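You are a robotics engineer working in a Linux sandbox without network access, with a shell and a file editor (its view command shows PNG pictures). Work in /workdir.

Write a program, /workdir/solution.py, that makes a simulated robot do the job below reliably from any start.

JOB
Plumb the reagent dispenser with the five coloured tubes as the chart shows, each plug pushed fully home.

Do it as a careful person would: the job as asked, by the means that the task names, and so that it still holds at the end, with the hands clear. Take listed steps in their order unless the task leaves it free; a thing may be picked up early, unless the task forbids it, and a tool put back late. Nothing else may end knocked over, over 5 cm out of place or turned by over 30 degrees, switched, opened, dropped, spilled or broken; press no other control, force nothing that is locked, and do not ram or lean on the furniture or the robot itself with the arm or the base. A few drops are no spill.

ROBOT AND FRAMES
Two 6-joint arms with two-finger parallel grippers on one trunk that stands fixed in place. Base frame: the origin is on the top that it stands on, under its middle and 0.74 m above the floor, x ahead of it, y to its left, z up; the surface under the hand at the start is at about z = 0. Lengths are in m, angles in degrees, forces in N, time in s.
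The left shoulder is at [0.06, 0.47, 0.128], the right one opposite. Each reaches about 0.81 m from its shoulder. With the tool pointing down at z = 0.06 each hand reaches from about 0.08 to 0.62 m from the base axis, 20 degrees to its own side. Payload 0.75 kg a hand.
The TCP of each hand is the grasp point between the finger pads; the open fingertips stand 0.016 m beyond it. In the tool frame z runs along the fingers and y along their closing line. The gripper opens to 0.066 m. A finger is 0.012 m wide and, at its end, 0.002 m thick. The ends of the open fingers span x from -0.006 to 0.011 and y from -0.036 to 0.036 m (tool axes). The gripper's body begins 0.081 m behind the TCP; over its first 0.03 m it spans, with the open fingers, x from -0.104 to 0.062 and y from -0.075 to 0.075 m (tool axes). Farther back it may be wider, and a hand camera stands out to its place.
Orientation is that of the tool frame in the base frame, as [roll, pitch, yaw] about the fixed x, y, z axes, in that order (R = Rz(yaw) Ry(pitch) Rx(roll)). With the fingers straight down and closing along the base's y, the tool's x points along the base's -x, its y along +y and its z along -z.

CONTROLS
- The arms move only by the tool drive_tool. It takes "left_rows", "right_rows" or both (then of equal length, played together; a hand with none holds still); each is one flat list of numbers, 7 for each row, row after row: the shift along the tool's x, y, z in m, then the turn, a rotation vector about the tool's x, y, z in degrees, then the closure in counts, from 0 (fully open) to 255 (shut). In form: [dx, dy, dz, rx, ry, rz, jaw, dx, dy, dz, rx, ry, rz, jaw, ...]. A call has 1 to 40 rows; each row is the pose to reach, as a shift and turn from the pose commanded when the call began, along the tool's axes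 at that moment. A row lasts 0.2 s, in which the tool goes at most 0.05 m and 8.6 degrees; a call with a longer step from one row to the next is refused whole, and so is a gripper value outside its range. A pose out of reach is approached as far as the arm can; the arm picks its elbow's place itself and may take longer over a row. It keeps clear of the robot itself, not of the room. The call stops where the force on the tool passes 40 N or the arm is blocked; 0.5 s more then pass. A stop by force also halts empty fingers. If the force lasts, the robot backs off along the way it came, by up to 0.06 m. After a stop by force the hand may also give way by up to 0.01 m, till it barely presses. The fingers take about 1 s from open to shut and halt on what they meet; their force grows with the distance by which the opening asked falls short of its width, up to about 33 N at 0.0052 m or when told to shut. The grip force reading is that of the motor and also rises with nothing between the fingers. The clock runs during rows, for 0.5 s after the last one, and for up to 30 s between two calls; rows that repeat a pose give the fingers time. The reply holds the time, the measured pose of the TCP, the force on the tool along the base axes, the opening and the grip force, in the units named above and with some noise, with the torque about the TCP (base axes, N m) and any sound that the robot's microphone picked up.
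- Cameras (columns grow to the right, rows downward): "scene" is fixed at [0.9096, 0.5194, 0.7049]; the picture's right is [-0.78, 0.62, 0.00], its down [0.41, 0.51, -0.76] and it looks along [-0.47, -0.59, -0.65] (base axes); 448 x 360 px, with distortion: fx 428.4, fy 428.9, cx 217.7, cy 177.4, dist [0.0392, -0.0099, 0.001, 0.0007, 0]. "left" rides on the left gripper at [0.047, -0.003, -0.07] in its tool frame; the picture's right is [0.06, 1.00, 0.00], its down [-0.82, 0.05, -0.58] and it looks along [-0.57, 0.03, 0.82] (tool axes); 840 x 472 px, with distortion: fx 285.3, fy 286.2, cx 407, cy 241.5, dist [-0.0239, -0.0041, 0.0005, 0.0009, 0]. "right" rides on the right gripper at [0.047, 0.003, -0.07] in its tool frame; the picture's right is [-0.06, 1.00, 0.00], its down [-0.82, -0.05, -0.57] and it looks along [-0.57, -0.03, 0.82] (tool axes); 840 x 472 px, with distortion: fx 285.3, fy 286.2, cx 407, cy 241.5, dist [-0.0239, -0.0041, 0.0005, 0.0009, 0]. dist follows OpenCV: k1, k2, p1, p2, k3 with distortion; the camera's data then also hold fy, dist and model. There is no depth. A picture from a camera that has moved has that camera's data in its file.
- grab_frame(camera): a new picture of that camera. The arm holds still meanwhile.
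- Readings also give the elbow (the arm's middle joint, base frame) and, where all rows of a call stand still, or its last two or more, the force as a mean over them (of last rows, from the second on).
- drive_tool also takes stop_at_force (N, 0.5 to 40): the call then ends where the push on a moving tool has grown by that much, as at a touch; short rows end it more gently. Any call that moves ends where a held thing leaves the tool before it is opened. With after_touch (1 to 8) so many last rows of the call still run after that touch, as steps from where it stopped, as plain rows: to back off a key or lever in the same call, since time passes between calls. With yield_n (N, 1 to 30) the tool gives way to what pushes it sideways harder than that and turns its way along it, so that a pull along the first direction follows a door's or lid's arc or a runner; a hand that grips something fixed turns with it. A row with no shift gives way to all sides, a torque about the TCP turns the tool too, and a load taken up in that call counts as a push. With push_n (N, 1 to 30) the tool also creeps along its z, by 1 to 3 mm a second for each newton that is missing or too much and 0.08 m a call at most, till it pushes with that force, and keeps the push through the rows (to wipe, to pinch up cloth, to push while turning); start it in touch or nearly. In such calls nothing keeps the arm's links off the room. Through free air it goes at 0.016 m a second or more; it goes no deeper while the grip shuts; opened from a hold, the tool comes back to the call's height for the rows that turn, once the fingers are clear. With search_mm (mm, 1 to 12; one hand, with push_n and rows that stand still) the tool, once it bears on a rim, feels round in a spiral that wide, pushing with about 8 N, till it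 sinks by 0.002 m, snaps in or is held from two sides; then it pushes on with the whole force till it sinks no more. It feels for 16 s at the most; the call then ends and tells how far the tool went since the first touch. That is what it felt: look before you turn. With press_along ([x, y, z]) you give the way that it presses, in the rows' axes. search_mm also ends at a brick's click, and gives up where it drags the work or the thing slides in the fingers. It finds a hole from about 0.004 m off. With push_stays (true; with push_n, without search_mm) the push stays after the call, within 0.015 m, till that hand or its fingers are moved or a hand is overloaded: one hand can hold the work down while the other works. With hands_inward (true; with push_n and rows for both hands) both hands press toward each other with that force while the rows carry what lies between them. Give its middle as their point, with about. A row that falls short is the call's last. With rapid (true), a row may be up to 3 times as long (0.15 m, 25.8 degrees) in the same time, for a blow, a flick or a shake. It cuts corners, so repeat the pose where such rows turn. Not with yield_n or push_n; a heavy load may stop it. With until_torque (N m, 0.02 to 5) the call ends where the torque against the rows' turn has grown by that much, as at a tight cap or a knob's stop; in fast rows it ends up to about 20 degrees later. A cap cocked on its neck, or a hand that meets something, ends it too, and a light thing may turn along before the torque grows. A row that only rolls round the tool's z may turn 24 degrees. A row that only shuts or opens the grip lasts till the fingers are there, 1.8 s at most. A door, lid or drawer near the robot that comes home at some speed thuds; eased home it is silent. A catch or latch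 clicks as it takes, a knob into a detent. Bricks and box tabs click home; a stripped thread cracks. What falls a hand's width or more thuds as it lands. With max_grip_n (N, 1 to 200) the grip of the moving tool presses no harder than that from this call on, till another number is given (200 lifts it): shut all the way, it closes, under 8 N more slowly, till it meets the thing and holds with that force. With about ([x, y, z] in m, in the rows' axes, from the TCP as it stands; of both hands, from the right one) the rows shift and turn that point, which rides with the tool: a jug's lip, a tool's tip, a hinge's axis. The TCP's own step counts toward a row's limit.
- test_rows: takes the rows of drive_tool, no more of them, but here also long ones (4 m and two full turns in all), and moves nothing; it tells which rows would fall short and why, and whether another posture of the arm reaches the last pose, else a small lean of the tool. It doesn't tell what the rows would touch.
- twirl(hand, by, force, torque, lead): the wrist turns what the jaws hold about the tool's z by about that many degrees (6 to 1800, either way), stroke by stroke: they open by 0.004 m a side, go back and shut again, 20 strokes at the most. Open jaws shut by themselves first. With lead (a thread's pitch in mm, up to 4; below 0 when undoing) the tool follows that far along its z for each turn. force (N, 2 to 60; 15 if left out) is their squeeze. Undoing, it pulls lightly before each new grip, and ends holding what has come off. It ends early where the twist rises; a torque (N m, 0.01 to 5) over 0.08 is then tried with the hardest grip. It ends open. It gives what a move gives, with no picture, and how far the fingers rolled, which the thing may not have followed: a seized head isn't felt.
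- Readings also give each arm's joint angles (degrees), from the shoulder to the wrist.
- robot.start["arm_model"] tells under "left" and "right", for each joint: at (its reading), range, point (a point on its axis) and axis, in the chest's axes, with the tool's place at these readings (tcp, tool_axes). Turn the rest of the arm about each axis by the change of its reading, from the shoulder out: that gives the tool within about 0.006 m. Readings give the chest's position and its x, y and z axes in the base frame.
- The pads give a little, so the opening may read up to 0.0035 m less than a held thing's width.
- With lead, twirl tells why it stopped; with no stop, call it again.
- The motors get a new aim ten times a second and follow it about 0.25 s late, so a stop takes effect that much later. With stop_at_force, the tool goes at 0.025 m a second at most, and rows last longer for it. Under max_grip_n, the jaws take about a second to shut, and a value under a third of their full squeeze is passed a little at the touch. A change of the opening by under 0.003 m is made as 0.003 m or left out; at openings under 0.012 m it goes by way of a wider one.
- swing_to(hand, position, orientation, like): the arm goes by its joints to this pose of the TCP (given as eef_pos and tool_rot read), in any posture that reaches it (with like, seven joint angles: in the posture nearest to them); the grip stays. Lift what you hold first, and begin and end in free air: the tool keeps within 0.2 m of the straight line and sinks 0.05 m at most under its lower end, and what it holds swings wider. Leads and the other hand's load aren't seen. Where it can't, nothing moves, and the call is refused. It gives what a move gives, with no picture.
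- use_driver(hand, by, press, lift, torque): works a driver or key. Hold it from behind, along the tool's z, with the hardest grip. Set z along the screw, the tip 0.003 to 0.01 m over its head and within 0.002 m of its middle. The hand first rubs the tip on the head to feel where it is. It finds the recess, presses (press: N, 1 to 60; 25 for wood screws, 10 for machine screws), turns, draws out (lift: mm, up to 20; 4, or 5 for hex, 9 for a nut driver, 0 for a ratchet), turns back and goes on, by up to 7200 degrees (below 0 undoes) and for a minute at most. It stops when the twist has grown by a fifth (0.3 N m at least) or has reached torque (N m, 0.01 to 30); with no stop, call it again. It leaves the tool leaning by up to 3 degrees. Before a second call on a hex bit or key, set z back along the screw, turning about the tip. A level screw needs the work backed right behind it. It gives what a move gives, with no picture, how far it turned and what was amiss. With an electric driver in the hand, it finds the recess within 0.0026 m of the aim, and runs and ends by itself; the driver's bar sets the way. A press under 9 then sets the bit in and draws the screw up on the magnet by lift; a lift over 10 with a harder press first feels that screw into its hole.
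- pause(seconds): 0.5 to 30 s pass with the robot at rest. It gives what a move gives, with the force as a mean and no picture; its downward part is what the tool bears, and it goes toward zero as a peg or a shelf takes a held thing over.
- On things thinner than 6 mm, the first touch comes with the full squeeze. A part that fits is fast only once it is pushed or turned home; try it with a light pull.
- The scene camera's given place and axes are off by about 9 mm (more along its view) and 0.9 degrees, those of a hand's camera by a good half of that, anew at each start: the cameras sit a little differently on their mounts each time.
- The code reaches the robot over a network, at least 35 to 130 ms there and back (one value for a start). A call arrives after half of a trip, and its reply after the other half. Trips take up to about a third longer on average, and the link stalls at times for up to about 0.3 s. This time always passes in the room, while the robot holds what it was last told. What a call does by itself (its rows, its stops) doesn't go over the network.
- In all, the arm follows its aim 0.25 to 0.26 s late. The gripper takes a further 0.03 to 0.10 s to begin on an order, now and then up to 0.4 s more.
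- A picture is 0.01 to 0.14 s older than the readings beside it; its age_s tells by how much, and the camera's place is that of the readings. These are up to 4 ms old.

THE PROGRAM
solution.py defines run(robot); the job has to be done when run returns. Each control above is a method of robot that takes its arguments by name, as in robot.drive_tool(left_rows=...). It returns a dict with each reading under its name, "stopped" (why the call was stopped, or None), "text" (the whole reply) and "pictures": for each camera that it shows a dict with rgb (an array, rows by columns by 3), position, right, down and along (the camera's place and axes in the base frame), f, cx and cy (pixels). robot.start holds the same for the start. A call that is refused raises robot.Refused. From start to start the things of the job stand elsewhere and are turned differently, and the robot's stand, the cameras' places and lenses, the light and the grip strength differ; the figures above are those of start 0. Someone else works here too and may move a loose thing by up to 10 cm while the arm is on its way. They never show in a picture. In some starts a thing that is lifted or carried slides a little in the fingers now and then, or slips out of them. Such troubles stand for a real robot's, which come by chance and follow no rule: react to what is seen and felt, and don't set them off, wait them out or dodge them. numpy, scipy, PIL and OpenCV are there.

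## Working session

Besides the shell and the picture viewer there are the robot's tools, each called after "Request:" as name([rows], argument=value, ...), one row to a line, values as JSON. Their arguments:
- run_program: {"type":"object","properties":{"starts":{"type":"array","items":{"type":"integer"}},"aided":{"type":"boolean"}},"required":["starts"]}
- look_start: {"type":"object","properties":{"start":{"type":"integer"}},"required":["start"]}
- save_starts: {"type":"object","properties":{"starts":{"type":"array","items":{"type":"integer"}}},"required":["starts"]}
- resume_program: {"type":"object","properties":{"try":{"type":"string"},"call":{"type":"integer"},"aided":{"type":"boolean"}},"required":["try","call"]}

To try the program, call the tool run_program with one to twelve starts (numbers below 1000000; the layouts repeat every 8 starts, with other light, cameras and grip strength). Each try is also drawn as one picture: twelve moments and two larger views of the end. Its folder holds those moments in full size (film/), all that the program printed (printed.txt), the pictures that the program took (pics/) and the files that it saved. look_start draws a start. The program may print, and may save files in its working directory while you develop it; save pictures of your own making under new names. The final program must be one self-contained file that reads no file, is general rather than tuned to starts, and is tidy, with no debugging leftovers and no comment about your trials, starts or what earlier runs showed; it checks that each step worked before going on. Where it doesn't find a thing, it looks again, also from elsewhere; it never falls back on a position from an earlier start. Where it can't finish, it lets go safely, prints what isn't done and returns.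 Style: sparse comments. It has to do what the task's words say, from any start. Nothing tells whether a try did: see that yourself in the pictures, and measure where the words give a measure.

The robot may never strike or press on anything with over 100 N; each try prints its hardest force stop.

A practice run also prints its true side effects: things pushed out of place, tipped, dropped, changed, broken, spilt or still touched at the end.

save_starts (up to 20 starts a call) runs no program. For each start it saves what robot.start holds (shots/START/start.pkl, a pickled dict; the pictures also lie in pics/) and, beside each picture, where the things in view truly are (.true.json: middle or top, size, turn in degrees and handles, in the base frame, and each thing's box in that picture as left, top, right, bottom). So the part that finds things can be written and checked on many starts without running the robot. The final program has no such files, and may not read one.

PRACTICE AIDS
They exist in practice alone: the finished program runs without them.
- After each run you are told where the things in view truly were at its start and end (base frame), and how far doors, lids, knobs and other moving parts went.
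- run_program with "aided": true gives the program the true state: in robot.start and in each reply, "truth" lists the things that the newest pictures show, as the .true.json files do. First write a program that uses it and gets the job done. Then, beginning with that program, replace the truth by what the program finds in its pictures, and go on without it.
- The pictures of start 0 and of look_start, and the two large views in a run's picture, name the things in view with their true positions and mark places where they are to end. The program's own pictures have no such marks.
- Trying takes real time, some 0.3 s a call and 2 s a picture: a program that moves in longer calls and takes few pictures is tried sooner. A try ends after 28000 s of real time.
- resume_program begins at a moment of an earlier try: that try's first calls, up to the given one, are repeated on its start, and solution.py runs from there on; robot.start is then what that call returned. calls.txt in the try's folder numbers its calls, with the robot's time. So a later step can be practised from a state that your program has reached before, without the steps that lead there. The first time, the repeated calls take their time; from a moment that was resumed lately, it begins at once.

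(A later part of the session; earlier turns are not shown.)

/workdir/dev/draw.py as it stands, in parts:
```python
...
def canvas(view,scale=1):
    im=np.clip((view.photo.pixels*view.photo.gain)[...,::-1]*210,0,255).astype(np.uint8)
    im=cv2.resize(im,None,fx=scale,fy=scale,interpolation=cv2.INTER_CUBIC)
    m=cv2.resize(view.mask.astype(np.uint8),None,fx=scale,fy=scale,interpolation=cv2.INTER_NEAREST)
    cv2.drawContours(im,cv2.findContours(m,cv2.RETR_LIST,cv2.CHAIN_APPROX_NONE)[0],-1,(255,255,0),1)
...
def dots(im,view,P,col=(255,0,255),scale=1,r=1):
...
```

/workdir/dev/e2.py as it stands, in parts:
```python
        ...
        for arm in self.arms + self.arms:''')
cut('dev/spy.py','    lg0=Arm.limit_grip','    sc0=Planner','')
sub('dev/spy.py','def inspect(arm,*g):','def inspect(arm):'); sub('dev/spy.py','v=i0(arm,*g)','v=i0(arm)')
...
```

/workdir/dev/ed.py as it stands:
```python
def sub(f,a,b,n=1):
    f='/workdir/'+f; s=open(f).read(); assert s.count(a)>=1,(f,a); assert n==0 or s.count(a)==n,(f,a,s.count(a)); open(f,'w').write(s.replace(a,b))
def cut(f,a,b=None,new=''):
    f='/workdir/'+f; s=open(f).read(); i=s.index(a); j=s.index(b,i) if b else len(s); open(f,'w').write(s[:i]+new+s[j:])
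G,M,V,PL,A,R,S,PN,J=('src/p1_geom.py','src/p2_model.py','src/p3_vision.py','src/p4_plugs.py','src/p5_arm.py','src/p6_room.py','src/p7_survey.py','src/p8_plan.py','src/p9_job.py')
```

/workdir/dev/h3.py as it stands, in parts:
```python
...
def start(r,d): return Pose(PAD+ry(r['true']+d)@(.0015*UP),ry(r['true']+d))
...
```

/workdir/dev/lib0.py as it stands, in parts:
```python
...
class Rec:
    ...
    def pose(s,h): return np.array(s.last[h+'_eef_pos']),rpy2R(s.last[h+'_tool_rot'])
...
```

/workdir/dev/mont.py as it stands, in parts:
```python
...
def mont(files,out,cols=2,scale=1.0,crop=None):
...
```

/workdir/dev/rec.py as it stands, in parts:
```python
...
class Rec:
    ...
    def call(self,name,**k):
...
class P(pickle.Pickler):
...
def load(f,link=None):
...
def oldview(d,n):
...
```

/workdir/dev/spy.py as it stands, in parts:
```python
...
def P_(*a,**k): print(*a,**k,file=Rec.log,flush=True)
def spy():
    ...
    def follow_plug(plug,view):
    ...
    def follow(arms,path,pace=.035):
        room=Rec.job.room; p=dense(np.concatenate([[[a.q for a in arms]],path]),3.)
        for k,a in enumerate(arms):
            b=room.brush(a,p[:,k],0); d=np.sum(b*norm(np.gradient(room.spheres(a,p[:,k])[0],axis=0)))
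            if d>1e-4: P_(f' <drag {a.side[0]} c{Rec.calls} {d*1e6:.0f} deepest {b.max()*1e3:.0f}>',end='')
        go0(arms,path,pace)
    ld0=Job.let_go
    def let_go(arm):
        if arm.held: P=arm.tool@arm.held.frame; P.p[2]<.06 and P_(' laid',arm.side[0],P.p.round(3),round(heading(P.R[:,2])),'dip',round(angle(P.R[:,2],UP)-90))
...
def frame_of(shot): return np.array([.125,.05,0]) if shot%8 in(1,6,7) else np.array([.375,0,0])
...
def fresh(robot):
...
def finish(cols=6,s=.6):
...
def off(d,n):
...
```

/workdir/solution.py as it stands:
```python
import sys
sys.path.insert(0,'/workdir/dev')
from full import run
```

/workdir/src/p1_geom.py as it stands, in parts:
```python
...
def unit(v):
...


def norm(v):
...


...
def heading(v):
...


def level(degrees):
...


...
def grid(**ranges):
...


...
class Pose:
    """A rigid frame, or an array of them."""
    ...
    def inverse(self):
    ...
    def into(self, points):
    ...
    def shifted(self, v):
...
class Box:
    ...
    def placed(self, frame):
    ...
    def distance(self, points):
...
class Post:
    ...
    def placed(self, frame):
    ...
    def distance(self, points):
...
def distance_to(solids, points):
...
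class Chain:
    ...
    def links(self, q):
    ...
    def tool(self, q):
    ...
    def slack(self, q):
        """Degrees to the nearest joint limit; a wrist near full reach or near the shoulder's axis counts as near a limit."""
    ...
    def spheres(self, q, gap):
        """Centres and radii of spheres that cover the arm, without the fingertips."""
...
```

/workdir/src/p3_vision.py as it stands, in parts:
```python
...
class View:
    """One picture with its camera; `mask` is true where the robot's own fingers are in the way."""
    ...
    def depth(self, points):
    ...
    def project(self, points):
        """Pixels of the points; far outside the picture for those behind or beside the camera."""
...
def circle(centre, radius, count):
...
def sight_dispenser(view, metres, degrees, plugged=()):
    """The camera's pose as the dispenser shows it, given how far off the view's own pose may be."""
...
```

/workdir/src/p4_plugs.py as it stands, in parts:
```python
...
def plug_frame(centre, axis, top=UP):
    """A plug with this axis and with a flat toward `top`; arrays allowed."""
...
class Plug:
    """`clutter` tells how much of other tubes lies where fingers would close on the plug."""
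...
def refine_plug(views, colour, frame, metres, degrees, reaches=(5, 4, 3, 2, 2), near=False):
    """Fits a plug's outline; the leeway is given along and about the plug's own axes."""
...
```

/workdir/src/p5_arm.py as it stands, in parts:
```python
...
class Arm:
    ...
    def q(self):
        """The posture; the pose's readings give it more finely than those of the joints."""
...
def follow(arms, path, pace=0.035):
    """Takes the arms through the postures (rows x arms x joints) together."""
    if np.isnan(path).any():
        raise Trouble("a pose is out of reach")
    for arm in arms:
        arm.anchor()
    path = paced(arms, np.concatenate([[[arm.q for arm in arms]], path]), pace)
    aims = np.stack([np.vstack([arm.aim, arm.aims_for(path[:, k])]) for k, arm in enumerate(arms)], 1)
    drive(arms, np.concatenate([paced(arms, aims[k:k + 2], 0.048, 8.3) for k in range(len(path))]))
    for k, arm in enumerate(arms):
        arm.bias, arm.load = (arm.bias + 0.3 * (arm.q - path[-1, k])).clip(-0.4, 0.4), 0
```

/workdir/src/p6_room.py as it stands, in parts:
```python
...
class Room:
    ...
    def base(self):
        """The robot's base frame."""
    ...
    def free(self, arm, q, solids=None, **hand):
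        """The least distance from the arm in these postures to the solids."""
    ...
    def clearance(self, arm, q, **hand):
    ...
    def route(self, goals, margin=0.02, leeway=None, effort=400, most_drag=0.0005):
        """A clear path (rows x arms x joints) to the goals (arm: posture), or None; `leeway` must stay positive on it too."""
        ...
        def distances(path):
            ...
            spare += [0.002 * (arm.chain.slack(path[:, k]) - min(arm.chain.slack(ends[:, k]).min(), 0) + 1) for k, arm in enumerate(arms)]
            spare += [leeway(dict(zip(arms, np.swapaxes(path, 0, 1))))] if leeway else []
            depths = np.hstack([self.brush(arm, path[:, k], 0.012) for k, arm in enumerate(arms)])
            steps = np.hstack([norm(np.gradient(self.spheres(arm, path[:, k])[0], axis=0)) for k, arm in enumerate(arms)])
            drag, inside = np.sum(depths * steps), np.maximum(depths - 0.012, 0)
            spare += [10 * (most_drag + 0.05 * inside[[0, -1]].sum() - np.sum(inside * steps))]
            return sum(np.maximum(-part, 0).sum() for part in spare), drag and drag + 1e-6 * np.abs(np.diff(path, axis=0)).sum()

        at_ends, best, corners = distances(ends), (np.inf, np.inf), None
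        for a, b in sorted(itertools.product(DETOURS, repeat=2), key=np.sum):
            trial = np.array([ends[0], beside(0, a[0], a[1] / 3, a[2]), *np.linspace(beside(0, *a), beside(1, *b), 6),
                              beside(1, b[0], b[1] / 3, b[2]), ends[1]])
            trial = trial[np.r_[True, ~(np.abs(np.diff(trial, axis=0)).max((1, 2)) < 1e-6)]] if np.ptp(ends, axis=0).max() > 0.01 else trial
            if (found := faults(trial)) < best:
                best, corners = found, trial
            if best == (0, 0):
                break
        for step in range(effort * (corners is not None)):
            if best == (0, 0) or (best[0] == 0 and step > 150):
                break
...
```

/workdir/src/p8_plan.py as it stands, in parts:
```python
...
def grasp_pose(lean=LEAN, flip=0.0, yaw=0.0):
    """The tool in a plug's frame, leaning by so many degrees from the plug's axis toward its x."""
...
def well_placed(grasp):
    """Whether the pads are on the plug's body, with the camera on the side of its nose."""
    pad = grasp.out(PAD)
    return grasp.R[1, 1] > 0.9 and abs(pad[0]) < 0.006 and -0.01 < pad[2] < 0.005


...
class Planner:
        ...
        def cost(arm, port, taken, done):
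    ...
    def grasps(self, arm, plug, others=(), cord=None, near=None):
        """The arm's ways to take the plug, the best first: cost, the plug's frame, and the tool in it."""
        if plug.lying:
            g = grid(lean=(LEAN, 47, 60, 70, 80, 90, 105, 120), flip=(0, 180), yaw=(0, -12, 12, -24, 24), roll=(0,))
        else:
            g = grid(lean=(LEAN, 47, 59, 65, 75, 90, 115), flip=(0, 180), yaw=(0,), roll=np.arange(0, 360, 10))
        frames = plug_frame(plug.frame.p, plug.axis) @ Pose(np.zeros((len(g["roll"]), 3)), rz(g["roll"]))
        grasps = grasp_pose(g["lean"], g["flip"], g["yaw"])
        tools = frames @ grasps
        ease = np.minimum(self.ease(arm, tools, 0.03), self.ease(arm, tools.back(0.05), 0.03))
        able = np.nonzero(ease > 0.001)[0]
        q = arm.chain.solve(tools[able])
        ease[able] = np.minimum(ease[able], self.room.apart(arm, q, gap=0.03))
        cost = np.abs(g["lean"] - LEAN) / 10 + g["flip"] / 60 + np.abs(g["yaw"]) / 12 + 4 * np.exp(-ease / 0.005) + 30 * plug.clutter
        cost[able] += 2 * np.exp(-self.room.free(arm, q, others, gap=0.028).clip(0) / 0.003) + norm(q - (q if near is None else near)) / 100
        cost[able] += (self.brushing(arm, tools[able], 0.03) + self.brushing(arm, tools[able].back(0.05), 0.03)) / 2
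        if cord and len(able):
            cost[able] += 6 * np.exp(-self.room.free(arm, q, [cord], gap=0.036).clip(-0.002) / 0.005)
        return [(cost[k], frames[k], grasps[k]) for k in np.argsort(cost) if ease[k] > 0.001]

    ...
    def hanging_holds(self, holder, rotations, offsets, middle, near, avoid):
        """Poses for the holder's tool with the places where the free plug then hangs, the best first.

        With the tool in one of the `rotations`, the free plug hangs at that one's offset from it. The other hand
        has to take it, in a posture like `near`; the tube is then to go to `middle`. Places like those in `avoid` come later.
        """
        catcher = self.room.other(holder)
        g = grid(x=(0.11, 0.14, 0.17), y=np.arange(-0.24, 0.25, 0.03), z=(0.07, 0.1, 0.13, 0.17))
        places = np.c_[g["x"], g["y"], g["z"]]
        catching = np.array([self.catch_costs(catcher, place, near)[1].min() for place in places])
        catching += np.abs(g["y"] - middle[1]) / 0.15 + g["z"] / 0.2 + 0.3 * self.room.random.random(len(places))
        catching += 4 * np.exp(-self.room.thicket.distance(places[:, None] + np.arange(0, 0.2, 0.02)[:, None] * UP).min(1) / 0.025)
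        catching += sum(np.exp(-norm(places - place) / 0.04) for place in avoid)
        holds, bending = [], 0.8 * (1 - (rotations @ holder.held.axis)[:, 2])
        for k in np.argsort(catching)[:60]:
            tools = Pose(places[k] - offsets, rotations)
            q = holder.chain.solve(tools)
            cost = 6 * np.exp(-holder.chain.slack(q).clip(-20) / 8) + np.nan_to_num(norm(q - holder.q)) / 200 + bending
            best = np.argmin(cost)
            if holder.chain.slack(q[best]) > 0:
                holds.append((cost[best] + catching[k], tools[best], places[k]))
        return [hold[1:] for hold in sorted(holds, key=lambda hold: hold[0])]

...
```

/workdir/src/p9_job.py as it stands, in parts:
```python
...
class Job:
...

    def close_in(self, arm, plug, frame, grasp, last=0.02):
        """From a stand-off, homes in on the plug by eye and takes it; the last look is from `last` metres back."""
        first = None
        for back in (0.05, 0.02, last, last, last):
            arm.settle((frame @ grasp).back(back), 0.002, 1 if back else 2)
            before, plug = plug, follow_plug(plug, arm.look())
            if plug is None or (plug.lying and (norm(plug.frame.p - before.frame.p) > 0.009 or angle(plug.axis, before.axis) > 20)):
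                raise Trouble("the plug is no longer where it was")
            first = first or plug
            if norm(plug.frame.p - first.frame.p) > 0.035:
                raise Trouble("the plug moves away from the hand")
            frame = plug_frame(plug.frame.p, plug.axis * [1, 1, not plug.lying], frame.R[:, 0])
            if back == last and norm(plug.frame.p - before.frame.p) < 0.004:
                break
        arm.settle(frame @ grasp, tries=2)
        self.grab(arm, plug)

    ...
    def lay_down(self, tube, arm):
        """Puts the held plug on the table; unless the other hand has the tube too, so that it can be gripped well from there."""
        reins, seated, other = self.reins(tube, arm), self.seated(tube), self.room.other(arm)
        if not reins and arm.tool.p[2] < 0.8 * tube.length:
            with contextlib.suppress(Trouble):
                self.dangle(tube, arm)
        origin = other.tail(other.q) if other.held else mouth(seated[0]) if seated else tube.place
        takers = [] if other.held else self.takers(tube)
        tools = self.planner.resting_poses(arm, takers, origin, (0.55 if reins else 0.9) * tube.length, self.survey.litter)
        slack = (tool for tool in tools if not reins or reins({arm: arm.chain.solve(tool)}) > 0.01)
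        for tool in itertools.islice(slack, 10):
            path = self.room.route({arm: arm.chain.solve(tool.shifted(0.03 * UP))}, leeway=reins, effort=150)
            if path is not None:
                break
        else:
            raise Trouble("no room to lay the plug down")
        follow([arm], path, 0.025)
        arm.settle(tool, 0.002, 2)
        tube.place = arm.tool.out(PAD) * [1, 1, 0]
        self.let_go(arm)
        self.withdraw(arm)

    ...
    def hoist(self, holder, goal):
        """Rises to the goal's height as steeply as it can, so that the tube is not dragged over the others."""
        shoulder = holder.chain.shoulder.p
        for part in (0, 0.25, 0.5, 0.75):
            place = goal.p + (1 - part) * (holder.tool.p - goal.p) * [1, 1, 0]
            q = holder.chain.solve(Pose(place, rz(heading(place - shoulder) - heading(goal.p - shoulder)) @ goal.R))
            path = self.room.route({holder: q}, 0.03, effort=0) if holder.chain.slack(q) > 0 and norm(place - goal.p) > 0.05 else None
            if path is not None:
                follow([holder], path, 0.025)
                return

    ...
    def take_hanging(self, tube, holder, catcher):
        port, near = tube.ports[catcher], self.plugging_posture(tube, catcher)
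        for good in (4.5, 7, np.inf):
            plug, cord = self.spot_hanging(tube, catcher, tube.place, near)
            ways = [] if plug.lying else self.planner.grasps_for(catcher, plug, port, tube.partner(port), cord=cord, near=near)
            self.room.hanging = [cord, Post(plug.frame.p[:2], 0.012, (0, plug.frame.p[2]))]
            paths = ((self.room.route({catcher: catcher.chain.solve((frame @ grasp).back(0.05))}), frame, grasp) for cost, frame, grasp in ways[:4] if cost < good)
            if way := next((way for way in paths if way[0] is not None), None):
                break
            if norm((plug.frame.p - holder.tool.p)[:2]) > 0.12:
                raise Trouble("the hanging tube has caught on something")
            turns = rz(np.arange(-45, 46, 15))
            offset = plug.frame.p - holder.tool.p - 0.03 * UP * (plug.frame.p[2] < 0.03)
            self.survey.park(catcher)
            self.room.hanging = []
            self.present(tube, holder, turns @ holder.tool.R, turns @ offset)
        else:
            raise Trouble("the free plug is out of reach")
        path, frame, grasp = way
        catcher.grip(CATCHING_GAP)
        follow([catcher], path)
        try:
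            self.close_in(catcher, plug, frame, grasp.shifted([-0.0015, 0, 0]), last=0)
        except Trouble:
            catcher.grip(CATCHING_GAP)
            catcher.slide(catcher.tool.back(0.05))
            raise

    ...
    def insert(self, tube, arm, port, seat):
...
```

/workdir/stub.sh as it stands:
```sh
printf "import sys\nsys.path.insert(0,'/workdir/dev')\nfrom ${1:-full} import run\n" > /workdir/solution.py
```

View /workdir/tmp/m.png

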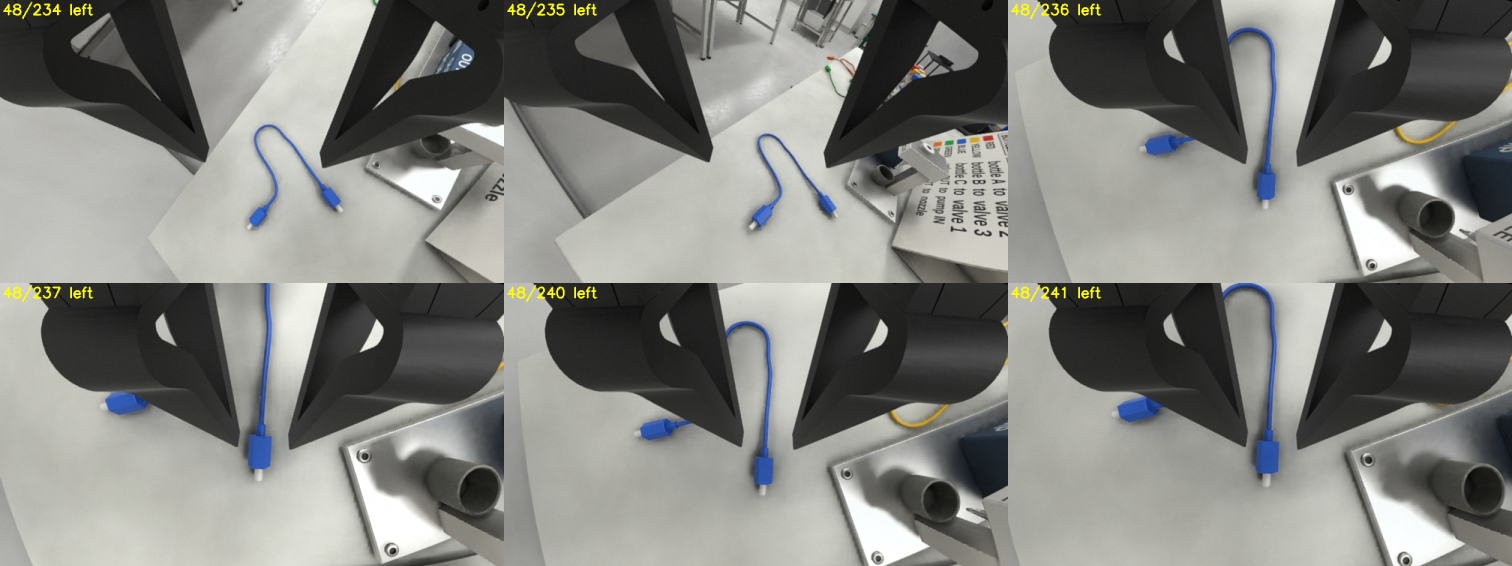

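```bash
cd /workdir/dev; cat > k11.py <<'E'
import sys
from spy import *
for run in sys.argv[1:]:
  d=glob.glob('/workdir/runs/'+run+'*')[0]; Rec.F=frame_of(int(d.split('start')[1])); txt=open(d+'/log.txt').read()
  for seg in txt.split('## call')[1:]:
    col=seg.split()[3]
    ms=re.findall(r'follow (\d+) \[.*?\] tilt 90',seg)
    if not ms: continue
    v=oldview(d,int(ms[-1])); T=[t for t in v.e['truth'] if t['name']==col+' plug']; tool=v.pose@v.e['mount'].inverse()
    t=min(T,key=lambda t:norm(np.array(t['centre'])-Rec.F-tool.p)); c=np.array(t['centre'])-Rec.F
    best=None
    for ax in level(np.arange(0,360,10.)):
        p=follow_plug(Plug(col,plug_frame(c,ax)),v) if abs(ax@unit((tool.R[:,0]+tool.R[:,2])*[1,1,0]))>.99 else None
        if p is None: continue
        f=refine_plug([v],col,p.frame,.01,(3,3,1),(4,3,2,2,2),True)
        if best is None or f.match>best[0].match: best=(f,p)
    if best: print(run[-2:],ms[-1],col[0],v.e['side'][0],'true',c.round(3),'flat err',((best[1].frame.p-c)*1e3).round(1),'free err',((best[0].frame.p-c)*1e3).round(1),round(best[0].match,2),'q',v.e['q'].round(),'FAIL' if 'did not close' in seg else '')
E
python k11.py 038_start48 038_start50 035_start44 035_start46
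```

```text
48 20 o r true [ 0.191 -0.154  0.008] flat err [ 0.7 -1.2 -1.2] free err [ 0.6 -1.  -1.8] 0.54 q [ 22.  36.  83.  41.  41. 109.] 
48 70 o r true [ 0.121 -0.357  0.008] flat err [ 2.   0.9 -1.1] free err [ 2.   0.7 -1.6] 0.51 q [ 27.  49.  59. -25. 101. -40.] 
48 120 o r true [ 0.227 -0.223  0.008] flat err [ 1.  -0.4 -1.1] free err [ 1.4 -0.7 -0.5] 0.35 q [11. 48. 60. 39. 68. 90.] 
48 143 b l true [0.206 0.153 0.007] flat err [1.7 3.2 0. ] free err [ 1.7  2.9 -0.6] 0.66 q [20. 48. 60. 36. 64. 93.] 
48 193 b l true [0.101 0.11  0.007] flat err [ 1.4  2.  -0.2] free err [ 1.6  2.1 -0.5] 0.58 q [28. 35. 84. 40. 54. 87.] 
48 237 b l true [0.061 0.344 0.007] flat err [ 2.2 -0.   0.1] free err [ 1.9 -0.1 -1. ] 0.53 q [ 20.  45.  64.  -3. 107.  -2.] FAIL
48 241 b l true [0.061 0.343 0.007] flat err [ 1.8 -0.3  0.4] free err [ 1.8 -0.4  0.4] 0.73 q [21. 38. 72. -3. 98. -2.] FAIL
48 245 r r true [ 0.084 -0.153  0.007] flat err [ 2.  -1.1 -0.3] free err [ 1.6 -0.8 -1.5] 0.59 q [23. 45. 65. 35. 85. 64.] 
48 295 r r true [ 0.168 -0.105  0.008] flat err [ 0.5 -1.1 -1. ] free err [ 0.5 -1.1 -1.2] 0.47 q [23. 62. 33. 37. 87. 88.] 
48 336 r r true [ 0.076 -0.459  0.01 ] flat err [ 2.7  0.3 -3. ] free err [ 2.2 -0.4 -4.9] 0.29 q [  9.  43.  70. -13. 103. -19.] 
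50 18 o r true [ 0.183 -0.214  0.007] flat err [ 1.1 -1.  -0.1] free err [ 0.8 -0.5 -2. ] 0.59 q [12. 50. 56. 39. 80. 75.] 
50 76 o r true [ 0.093 -0.251  0.01 ] flat err [ 0.3  0.2 -2.8] free err [ 0.5 -0.1 -1.8] 0.55 q [14. 45. 66. 30. 92. 48.] 
50 129 o r true [ 0.082 -0.451  0.007] flat err [ 0.4  0.6 -0.2] free err [ 0.3  0.1 -2.2] 0.61 q [ 16.  37.  81. -21.  91. -35.] 
50 155 b l true [0.152 0.191 0.007] flat err [-1.1  2.7 -0.2] free err [-1.3  1.2 -4.3] 0.58 q [15. 39. 77. 41. 66. 82.] 
50 219 b l true [0.132 0.142 0.01 ] flat err [ 0.1  1.5 -3.2] free err [ 0.   1.4 -3.8] 0.49 q [21. 51. 54. 36. 84. 76.] 
50 280 b l true [0.191 0.191 0.007] flat err [-1.3  1.9 -0.6] free err [-0.9  1.  -4. ] 0.58 q [ 19.  32.  90.  43.  38. 110.] 
50 306 r r true [ 0.126 -0.132  0.007] flat err [-0.1 -1.9 -0.3] free err [-0.2 -1.6 -1.6] 0.59 q [23. 33. 87. 46. 49. 90.] 
44 20 o r true [ 0.18  -0.197  0.007] flat err [-0.3 -3.2  0. ] free err [-0.3 -2.9 -1. ] 0.59 q [17. 38. 80. 39. 56. 90.] 
44 43 b l true [0.185 0.062 0.007] flat err [ 0.7  2.2 -0.1] free err [ 0.7  1.9 -1.4] 0.7 q [ 28.  50.  56.  38.  59. 111.] 
44 65 r r true [ 0.121 -0.131  0.007] flat err [ 0.6 -2.5 -0.3] free err [ 0.6 -2.  -1.6] 0.55 q [25. 34. 86. 40. 52. 90.] 
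44 92 y l true [ 0.093 -0.031  0.007] flat err [ 1.7  0.9 -0.1] free err [ 1.6  0.8 -0.7] 0.55 q [ 38.  57.  42.  38.  71. 106.] 
44 109 y l true [0.146 0.376 0.01 ] flat err [-1.3 -0.9 -3. ] free err [-1.5 -0.7 -1.7] 0.57 q [ 25.  21.  99. -34.  57. -87.] 
44 112 y l true [0.141 0.369 0.011] flat err [-1.4 -0.9 -1.9] free err [-1.4 -0.9 -1.8] 0.76 q [ 28.  26.  92. -34.  67. -75.] 
44 128 y l true [0.162 0.354 0.011] flat err [-1.3  0.  -1.5] free err [-1.3  0.1 -1.6] 0.61 q [ 27.  33.  85. -32.  67. -75.] 
44 140 y l true [0.154 0.392 0.011] flat err [-1.8 -0.6 -1.8] free err [-1.7 -0.6 -1.8] 0.76 q [ 28.  27.  95. -43.  64. -70.] 
44 144 y l true [0.13  0.365 0.01 ] flat err [-1.7  0.1 -2.9] free err [-1.9  0.4 -0.7] 0.39 q [ 22.  23.  98. -22.  56. -95.] 
44 197 g l true [0.056 0.037 0.014] flat err [ 2.2 -1.4  3.4] free err [ 2.3 -1.4  3.8] 0.38 q [ 36.  61.  27.  31. 101.  82.] 
44 200 g l true [0.056 0.037 0.014] flat err [-1.1 -2.8  3.8] free err [-0.3 -2.1  4.4] 0.41 q [ 35.  60.  31.  34.  98. -98.] 
46 31 o r true [ 0.182 -0.19   0.007] flat err [-0.4 -2.1 -0.2] free err [-0.5 -1.8 -1.3] 0.52 q [ 42.   8. 131.  61.  26.  84.] 
46 53 b l true [0.195 0.102 0.007] flat err [ 0.3  2.2 -0.1] free err [ 0.2  1.9 -1.2] 0.63 q [ 32.  16. 119.  47.  48.  67.] 
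46 78 r r true [ 0.124 -0.129  0.007] flat err [-0.1 -2.3 -0.2] free err [-0.2 -1.9 -1.4] 0.51 q [ 50.  13. 123.  54.  35.  81.] 
46 99 r r true [ 0.059 -0.143  0.008] flat err [ 1.  -0.7 -1. ] free err [ 0.7 -0.8 -1.2] 0.53 q [ 51.  21. 109.  38.  65.  58.] 
46 113 r r true [ 0.063 -0.177  0.007] flat err [ 1.2 -0.9 -0. ] free err [ 0.8 -0.6 -1.3] 0.61 q [ 47.  18. 115.  38.  64.  54.] 
46 128 r r true [ 0.137 -0.18   0.007] flat err [ 0.7 -2.   0. ] free err [ 0.5 -1.5 -1.1] 0.52 q [ 39.  14. 122.  48.  49.  66.] 
46 162 g l true [ 0.195 -0.049  0.007] flat err [ 1.3  2.2 -0.4] free err [ 1.2  2.  -1.1] 0.61 q [ 53.  25. 103.  44.  30. 103.] 
```

```bash
cd /workdir/dev; sed -n 690,714p ../runs/038_start48/calls.txt; python - <<'E'
import pickle
for n in (683,698):
    r=pickle.load(open(f'/workdir/runs/038_start48/read{n}.pkl','rb')); print(r['text'])
E
cat > r1.py <<'E'
from spy import *
def run(robot):
    print(robot.start['text'])
    ims=[cv2.resize(robot.grab_frame(camera=c)['pictures'][c]['rgb'][...,::-1],None,fx=s,fy=s) for c,s in (('scene',1.9),('left',1))]
    mont.mont(ims,'m.png',2,.8)
E
sh ../stub.sh r1
```

```text
690 1238.7 s drive_tool
691 1239.7 s drive_tool
692 1239.8 s grab_frame
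693 1241.5 s drive_tool
694 1241.6 s grab_frame
695 1243.0 s drive_tool
696 1243.8 s drive_tool
697 1245.0 s drive_tool
698 1246.2 s drive_tool
699 1247.9 s drive_tool
700 1249.1 s drive_tool
701 1249.2 s grab_frame
702 1251.3 s drive_tool
703 1251.4 s grab_frame
704 1253.3 s drive_tool
705 1255.3 s drive_tool
706 1256.3 s drive_tool
707 1256.4 s grab_frame
708 1258.1 s drive_tool
709 1258.2 s grab_frame
710 1259.8 s drive_tool
711 1260.8 s drive_tool
712 1262.0 s drive_tool
713 1263.2 s drive_tool
714 1265.6 s drive_tool
time: 1228.8
left_eef_pos: [0.4978, 0.3444, 0.1519]
left_tool_rot: [173.3, -34.8, 93.6]
left_wrist_force: [-3.1, 2.8, -1.2]
left_moment: [-0.05, -0.1, 0.03]
left_width: 0.027
left_finger_force: 0.0
left_joint angles: [29.7, 27.2, 0.0, 73.0, -32.6, 93.8, -57.0]
left_elbow: [0.2249, 0.3759, 0.3681]
right_eef_pos: [0.3593, -0.4414, 0.2628]
right_tool_rot: [-179.9, 9.7, -180.0]
right_wrist_force: [1.8, 0.0, 0.3]
right_moment: [0.02, 0.0, 0.07]
right_width: 0.0659
right_finger_force: 0.1
right_joint angles: [6.2, -17.1, 0.0, 101.9, -1.1, 85.7, 6.1]
right_elbow: [0.029, -0.4729, 0.432]
left joints allow a turn about the tool's z of: [110.0, -230.0]
chest position: [0.0, 0.0, 0.128]
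chest axes: [[1.0, 0.0, 0.0], [0.0, 1.0, 0.0], [0.0, 0.0, 1.0]]
hardest press of base, trunk or arm so far: 48 N
stops so far: 2
time: 1246.2
left_eef_pos: [0.4502, 0.3368, 0.0273]
left_tool_rot: [177.1, -35.5, 158.1]
left_wrist_force: [-0.7, 1.2, -0.4]
left_mean force: [-1.54, 0.86, -0.07]
left_moment: [-0.03, 0.08, -0.02]
left_width: 0.0291
left_finger_force: 0.0
left_joint angles: [20.6, 43.7, 0.0, 68.7, -3.7, 103.1, -1.9]
left_elbow: [0.2939, 0.3821, 0.3041]
right_eef_pos: [0.3587, -0.4416, 0.2631]
right_tool_rot: [-179.9, 9.7, -180.0]
right_wrist_force: [0.1, -0.4, 0.9]
right_mean force: [0.98, -0.2, 0.2]
right_moment: [-0.05, -0.03, 0.06]
right_width: 0.0659
right_finger_force: 0.0
right_joint angles: [6.2, -17.2, 0.0, 101.9, -1.1, 85.7, 6.2]
right_elbow: [0.028, -0.4732, 0.4319]
left joints allow a turn about the tool's z of: [170.0, -170.0]
chest position: [0.0, 0.0, 0.128]
chest axes: [[1.0, 0.0, 0.0], [0.0, 1.0, 0.0], [0.0, 0.0, 1.0]]
hardest press of base, trunk or arm so far: 48 N
stops so far: 2
```

```bash
cd /workdir/dev; python - <<'E'
from spy import *
job=off('038_start48',698); a=job.arms[0]; T=a.tool
print(T.out(PAD),T.R[:,2],T.out([[-.006,0,.016],[.011,0,.016]]),a.errors[6:11],a.bias,a.aim-a.q)
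E
```

```text
[0.0662 0.3405 0.0205] [-0.546   0.2015 -0.8132] [[0.0708 0.3387 0.0127]
 [0.0579 0.3437 0.0226]] [-0.218  -0.0329  3.2932  0.4235  0.2454] [-0.4    -0.4     0.4     0.4    -0.2666 -0.4   ] [ 0.7519  1.7798 -1.2644 -1.3428 -0.0962  0.5249]
```

Request:
resume_program(try="038_start48", call=697, aided=true)

```text
start 48: the program ran to its end; ended at 1245 s after 2 calls; force stops 0; side effects: none; picture: runs/039_start48/film.png
truly, at the start (base frame, m): red tube middle [0.557, -0.225, 0.005]; red plug middle [0.486, -0.119, 0.008], turned -143.0 degrees; red plug middle [0.468, -0.147, 0.007], turned 134.0 degrees; yellow tube middle [0.462, 0.119, 0.003]; yellow plug middle [0.506, 0.009, 0.007], turned -62.0 degrees; yellow plug middle [0.471, 0.001, 0.007], turned -86.0 degrees; blue tube middle [0.563, 0.24, 0.003]; blue plug middle [0.581, 0.153, 0.007], turned -86.0 degrees; blue plug middle [0.545, 0.153, 0.007], turned -86.0 degrees; green tube middle [0.56, 0.034, 0.003]; green plug middle [0.587, -0.046, 0.007], turned -82.0 degrees; green plug middle [0.551, -0.049, 0.007], turned -72.0 degrees; orange tube middle [0.555, -0.241, 0.006]; orange plug middle [0.6, -0.163, 0.008], turned 153.0 degrees; orange plug middle [0.566, -0.154, 0.008], turned 158.0 degrees; rinse bottle middle [0.375, -0.157, 0.064], turned 90.0 degrees
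truly, at the end (base frame, m): red tube middle [0.548, -0.235, 0.003]; red plug middle [0.487, -0.124, 0.008], turned -151.0 degrees; red plug middle [0.459, -0.153, 0.007], turned -114.0 degrees; yellow tube middle [0.462, 0.12, 0.003]; yellow plug middle [0.501, 0.009, 0.007], turned -55.0 degrees; yellow plug middle [0.471, 0.001, 0.007], turned -85.0 degrees; blue tube middle [0.527, 0.336, 0.004]; blue plug middle [0.436, 0.342, 0.007], turned 133.0 degrees; blue plug middle [0.501, 0.424, 0.008], turned -21.0 degrees; green tube middle [0.541, -0.05, 0.003]; green plug middle [0.614, -0.105, 0.007], turned -10.0 degrees; green plug middle [0.525, -0.143, 0.007], turned -112.0 degrees; orange tube middle [0.542, -0.252, 0.007]; orange plug middle [0.498, -0.36, 0.008], turned -11.0 degrees; orange plug middle [0.656, -0.265, -0.007], turned 74.0 degrees; buffer bottle middle [0.375, -0.293, 0.064], turned 90.0 degrees
time: 1245.0
left_eef_pos: [0.4501, 0.3378, 0.0275]
left_tool_rot: [177.2, -35.6, 158.0]
left_wrist_force: [-1.3, 1.4, -0.5]
left_mean force: [-1.01, 0.94, -0.34]
left_moment: [0.04, 0.03, -0.04]
left_width: 0.0
left_finger_force: 19.6
left_joint angles: [20.5, 43.7, 0.0, 68.7, -3.8, 103.2, -2.1]
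left_elbow: [0.2939, 0.3819, 0.3041]
right_eef_pos: [0.3587, -0.4416, 0.2629]
right_tool_rot: [-179.9, 9.7, 180.0]
right_wrist_force: [0.7, 0.8, 0.3]
right_mean force: [1.12, -0.06, 0.16]
right_moment: [0.02, 0.0, 0.05]
right_width: 0.0659
right_finger_force: 0.1
right_joint angles: [6.2, -17.2, 0.0, 101.9, -1.1, 85.7, 6.2]
right_elbow: [0.028, -0.4732, 0.4321]
left joints allow a turn about the tool's z of: [170.0, -170.0]
chest position: [0.0, 0.0, 0.128]
chest axes: [[1.0, 0.0, 0.0], [0.0, 1.0, 0.0], [0.0, 0.0, 1.0]]
hardest press of base, trunk or arm so far: 48 N
stops so far: 2
```

```bash
cd /workdir/dev; cp ../runs/039_start48/m.png ../tmp/m.png; ls ../runs/039_start48/film | head -20; python - <<'E'
from spy import *
job=off('038_start48',698); a=job.arms[0]; room=job.room
C,R=room.spheres(a,a.q)
for name,s in (('chart0',room.chart[0]),('chart1',room.chart[1]),('mast',MAST.placed(room.base))):
    d=s.distance(C)-R; print(name,d.min(),d.argmin(),len(d),C[d.argmin()])
print(room.chart[1].frame.p,heading(room.chart[1].frame.R[:,0]))
d=distance_to(DISPENSER,C)-R; print(d.min(),d.argmin())
E
```

```text
00_0s.png
01_46s.png
02_92s.png
03_134s.png
04_202s.png
05_282s.png
06_450s.png
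07_626s.png
08_817s.png
09_961s.png
10_1127s.png
11_1245s.png
chart0 0.041064750110179196 48 54 [-0.1886  0.4293  0.2672]
chart1 0.051614769757911724 46 54 [-0.2353  0.4459  0.2149]
mast 0.3761324661743441 51 54 [-0.1186  0.4045  0.3456]
[-0.0825  0.128   0.    ] -9.0
0.03903154794204044 52
```

View /workdir/runs/039_start48/film.png

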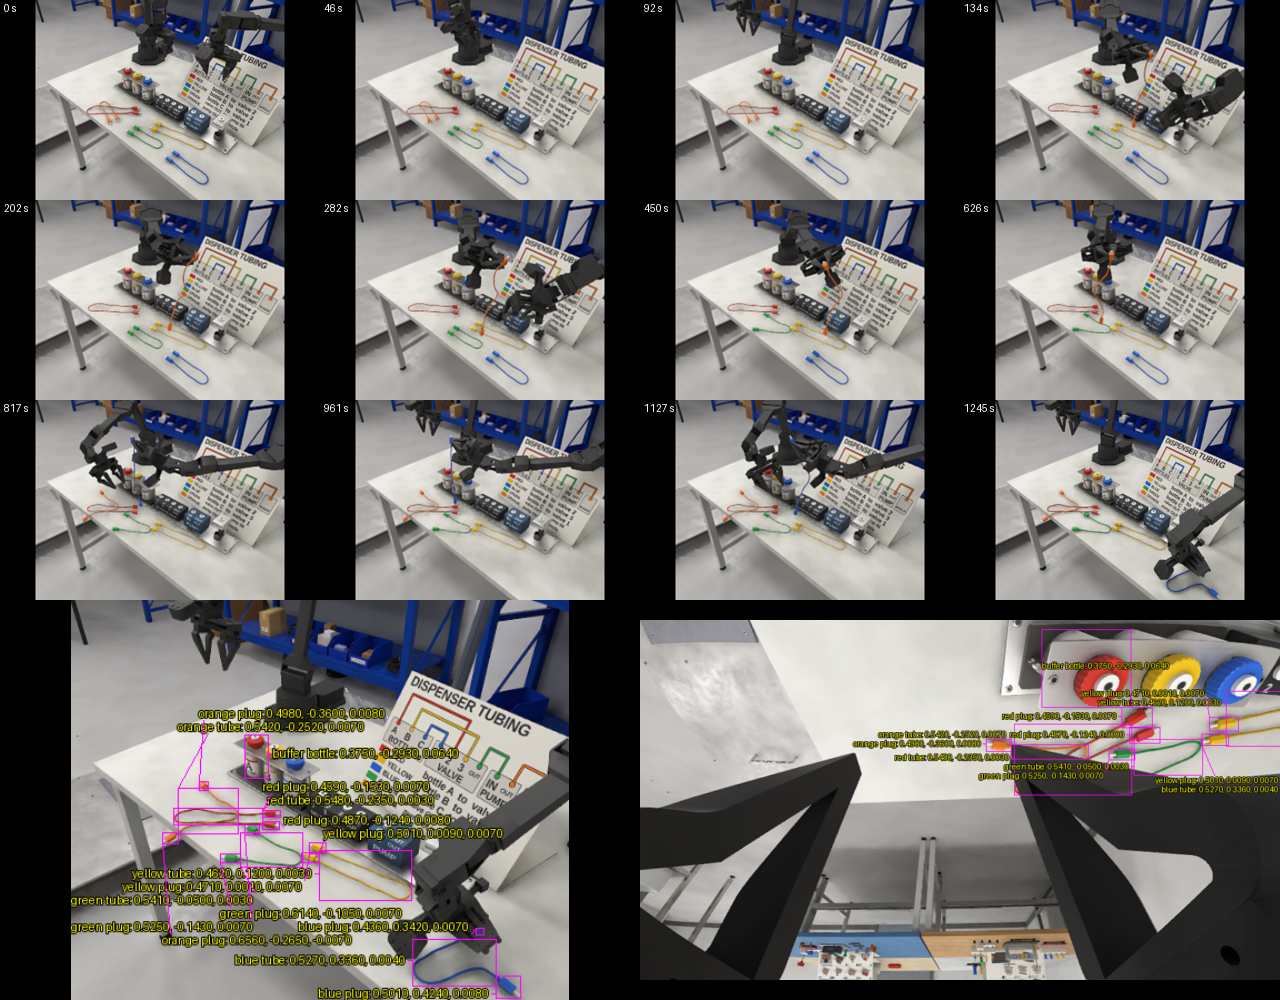

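```bash
cd /workdir/dev; ls ../runs/039_start48/pics; python - <<'E'
from spy import *
job=off('038_start48',698); a=job.arms[0]; room=job.room
d='/workdir/runs/039_start48'
f=[x for x in glob.glob(d+'/pics/*scene.png')]; f=sorted(f)[-1][:-4]; j=json.load(open(f+'.json')); j=j.get('camera',j); j['rgb']=cv2.imread(f+'.png')[...,::-1]; v=View(j)
v=v.at(room.base@v.pose); 
fit=sight_dispenser(v,.015,2.,()); print(fit.found,fit.share); v=v.at(fit.frame)
im=canvas(v,3)
for b in room.chart:
    c=b.frame.out(np.array(list(itertools.product(*zip(b.lo,b.hi))))); dots(im,v,c,(0,0,255),3)
    for i,k in itertools.combinations(range(8),2):
        if bin(i^k).count('1')==1: cv2.line(im,tuple((v.project(c[i])*3).astype(int)),tuple((v.project(c[k])*3).astype(int)),(0,0,255),1)
C,R=room.spheres(a,a.q)
for c,r in zip(C[-18:],R[-18:]): cv2.circle(im,tuple((v.project(c)*3).astype(int)),int(3*r*v.focal[0]/v.depth(c)),(0,255,0),1)
cv2.imwrite('/workdir/tmp/m.png',im)
E
```

```text
755_scene.json
755_scene.png
756_left.json
756_left.png
537 0.7227456258411844
```

View /workdir/tmp/m.png

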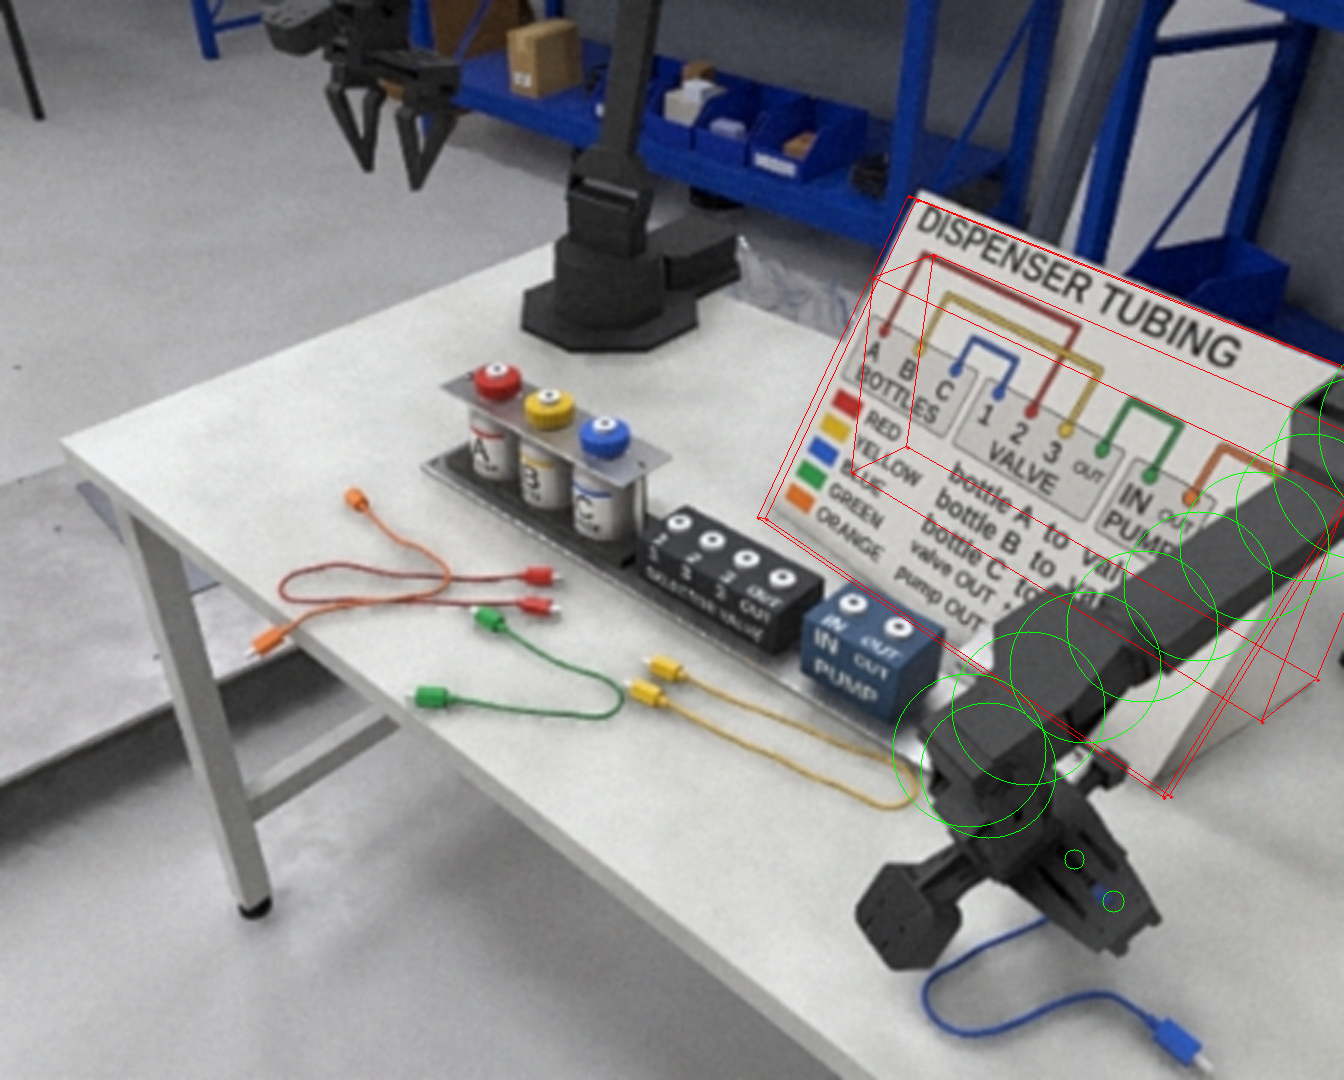

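```bash
cd /workdir/dev; cat > k12.py <<'E'
from spy import *
def near(job,a,q):
    up,el,wr,_=a.chain.links(q); F=Pose(a.chain.shoulder.p,up); b=job.room.chart[0]
    g=grid(y=np.arange(-.21,.2101,.005),z=np.arange(0.1,.3051,.005)); P=F.into(b.frame.out(np.c_[-0.006+0*g['y'],g['y'],g['z']]))
    t=(P@unit(UPPER_ARM)).clip(0,.3); d=norm(P-t[:,None]*unit(UPPER_ARM)); i=d.argmin(); return d[i],P[i],(g['y'][i],g['z'][i])
for n in (648,698):
    job=off('038_start48',n); a=job.arms[0]; print(n,a.q,near(job,a,a.q))
    print([l for l in job.link.readings['text'].split('\n') if 'press' in l or 'stop' in l])
for d in sorted(glob.glob('/workdir/runs/03[458]*')):
    ns=sorted(int(re.findall(r'\d+',os.path.basename(f))[0]) for f in glob.glob(d+'/state*.pkl'))
    if not ns: continue
    job=off(os.path.basename(d),ns[-1]); L=pickle.load(open(d+'/looks.pkl','rb')); out=[]
    for e in L:
        a=job.arms[e['side']=='right']; out.append((*near(job,a,e['q']),e['call'],e['side'][0]))
    o=min(out,key=lambda o:o[0]); print(d[-11:],round(o[0],3),o[1].round(3),o[3:],[l for l in job.link.readings['text'].split('\n') if 'press' in l],job.room.chart[1].frame.p.round(3),round(heading(job.room.chart[1].frame.R[:,0])))
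E
python k12.py
```

```text
648 [ 49.6621  48.337   35.8637 112.0626  27.1509   9.4335] (np.float64(0.0002703982265335688), array([ 0.0407, -0.0001,  0.2061]), (np.float64(0.19000000000000036), np.float64(0.27500000000000013)))
['hardest press of base, trunk or arm so far: 43 N', 'stops so far: 1', 'stopped in row 10 (left hand): the arm was blocked (upper arm on something outside); the commanded pose is now the measured one']
698 [ 20.6154  43.6828  68.625   -3.7431 103.1054  -1.8977] (np.float64(0.0679387640324719), array([ 0.0428, -0.0676,  0.1825]), (np.float64(0.21000000000000038), np.float64(0.27000000000000013)))
['hardest press of base, trunk or arm so far: 48 N', 'stops so far: 2']
034_start25 0.226 [-0.064 -0.215 -0.029] (7, 'l') [] [-0.192  0.076  0.   ] 0
034_start26 0.063 [ 0.086 -0.041  0.193] (17, 'l') [] [-0.105  0.097  0.   ] -2
034_start27 0.038 [0.062 0.027 0.177] (13, 'l') [] [-0.084  0.147  0.   ] -1
034_start28 0.112 [0.117 0.092 0.262] (40, 'r') [] [-0.068 -0.013  0.   ] -3
034_start29 0.106 [ 0.107 -0.086  0.221] (37, 'l') [] [-0.101  0.039  0.   ] -3
034_start30 0.299 [ 0.146  0.26  -0.024] (38, 'r') [] [-0.217 -0.109  0.   ] -4
034_start32 0.045 [ 0.046 -0.045  0.192] (21, 'l') [] [-0.084  0.13   0.   ] -9
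035_start41 0.228 [ 0.192 -0.124 -0.014] (448, 'l') [] [-0.192  0.074  0.   ] 0
035_start42 0.027 [0.064 0.014 0.204] (751, 'l') [] [-0.109  0.095  0.   ] -4
035_start43 0.011 [0.047 0.001 0.184] (166, 'l') [] [-0.084  0.147  0.   ] -1
035_start44 0.077 [0.109 0.056 0.276] (334, 'r') [] [-0.07  -0.011  0.   ] -3
035_start45 0.068 [ 0.067 -0.065  0.236] (309, 'l') [] [-0.099  0.035  0.   ] -5
035_start46 0.252 [ 0.304 -0.042  0.328] (212, 'l') [] [-0.215 -0.109  0.   ] -3
035_start47 0.267 [0.16  0.226 0.072] (117, 'r') [] [-0.203 -0.089  0.   ] 4
038_start48 0.04 [ 0.062 -0.033  0.193] (554, 'l') [] [-0.082  0.128  0.   ] -9
038_start49 0.226 [-0.153 -0.161 -0.042] (67, 'l') [] [-0.194  0.074  0.   ] -1
038_start50 0.072 [ 0.058 -0.069  0.188] (610, 'l') [] [-0.103  0.095  0.   ] -3
038_start51 0.04 [0.066 0.026 0.178] (13, 'l') [] [-0.084  0.145  0.   ] -1
038_start52 0.122 [0.125 0.098 0.256] (24, 'r') [] [-0.072 -0.015  0.   ] -4
038_start54 0.294 [0.107 0.276 0.008] (198, 'r') [] [-0.218 -0.105  0.   ] -2
038_start55 0.282 [ 0.117  0.257 -0.003] (184, 'r') [] [-0.201 -0.087  0.   ] 5
```

```bash
cd /workdir/dev; cat > e4.py <<'E'
from ed import *
sub(A,'''            with contextlib.suppress(Trouble):
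                self.link.call("swing_to", hand=self.side, position=pose.p.tolist(), like=np.insert(self.aim, 2, 0).tolist(),
                               orientation=Rotation.from_matrix(pose.R).as_euler("xyz", degrees=True).tolist())
''','''            with contextlib.suppress(Trouble):
                if not self.link.call("swing_to", hand=self.side, position=pose.p.tolist(), like=np.insert(self.aim, 2, 0).tolist(),
                                      orientation=Rotation.from_matrix(pose.R).as_euler("xyz", degrees=True).tolist())["stopped"]:
                    return
            self.aim = self.q
''')
sub(A,'''        arm.bias, arm.load = (arm.bias + 0.3 * (arm.q - path[-1, k])).clip(-0.4, 0.4), 0
''','''        off, arm.load = arm.q - path[-1, k], 0
        if np.abs(off[:3]).max() > 1.2:
            arm.aim = None
        else:
            arm.bias = (arm.bias + 0.3 * off).clip(-0.4, 0.4)
''')
sub(R,'''        at_ends, best, corners = distances(ends), (np.inf, np.inf), None
''','''        at_ends, best, corners = distances(ends), (np.inf, np.inf), None
        if not at_ends[1].min() > -0.003:
            return None
''')
sub(PN,'''            best = np.argmin(cost)
            if holder.chain.slack(q[best]) > 0:
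                holds.append((cost[best] + catching[k], tools[best], places[k]))
''','''            best = np.argsort(cost)[:40]
            best = best[(holder.chain.slack(q[best]) > 0) & (self.room.free(holder, q[best]) > 0.02)]
            holds += [(cost[j] + catching[k], tools[j], places[k]) for j in best[:1]]
''')
sub(J,'''if holder.chain.slack(q) > 0 and norm(place - goal.p) > 0.05 else None''','''if able and norm(place - goal.p) > 0.05 else None''')
sub(J,'''            path = self.room.route({holder: q}, 0.03, effort=0)''','''            able = holder.chain.slack(q) > 0 and self.room.clearance(holder, q) > 0.02
            path = self.room.route({holder: q}, 0.03, effort=0)''')
sub(J,'grasp.shifted([-0.0015, 0, 0]), last=0','grasp, last=0')
sub(PN,'''        grasps = grasp_pose(g["lean"], g["flip"], g["yaw"])
''','''        # A hanging plug is taken deeper into the fingers, as it is hard to tell how far off it is.
        grasps = grasp_pose(g["lean"], g["flip"], g["yaw"]).shifted([-0.004 if cord else 0, 0, 0])
''')
sub(PN,'abs(pad[0]) < 0.006 and','-0.012 < pad[0] < 0.006 and')
sub('dev/spy.py',"        go0(arms,path,pace)\n","        go0(arms,path,pace)\n        if any(a.aim is None for a in arms): P_(f' <OFF c{Rec.calls}',*[(a.q-path[-1,k]).round(1) for k,a in enumerate(arms)],'>',end='')\n")
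E
python e4.py; python - <<'E'
from spy import *
job=off('038_start48',648); a=job.arms[0]
up,el,wr,_=a.chain.links(a.q); P=a.chain.shoulder.p+np.linspace(0,.3,200)[:,None]*up[:,2]; print(job.room.chart[0].distance(P).min(), job.room.free(a,a.q))
job=off('035_start43',157); a=job.arms[0]
e=[e for e in pickle.load(open('/workdir/runs/035_start43/looks.pkl','rb')) if e['call']==166][0]; q=e['q']
up,el,wr,_=a.chain.links(q); P=a.chain.shoulder.p+np.linspace(0,.3,200)[:,None]*up[:,2]; print(job.room.chart[0].distance(P).min(), job.room.free(a,q,job.room.chart))
E
cat > full2.py <<'E'
from spy import *
def run(robot):
    fresh(robot); Rec.cap=135; Rec.most=3
    try: core.run(robot)
    except Exception: print('CAP' if Rec.calls>=Rec.cap else traceback.format_exc()[-900:])
    finish()
E
sh ../stub.sh full2
```

```text
0.005268062689450937 -0.020142686118586238
0.046364509107927714 0.017850583122609356
```

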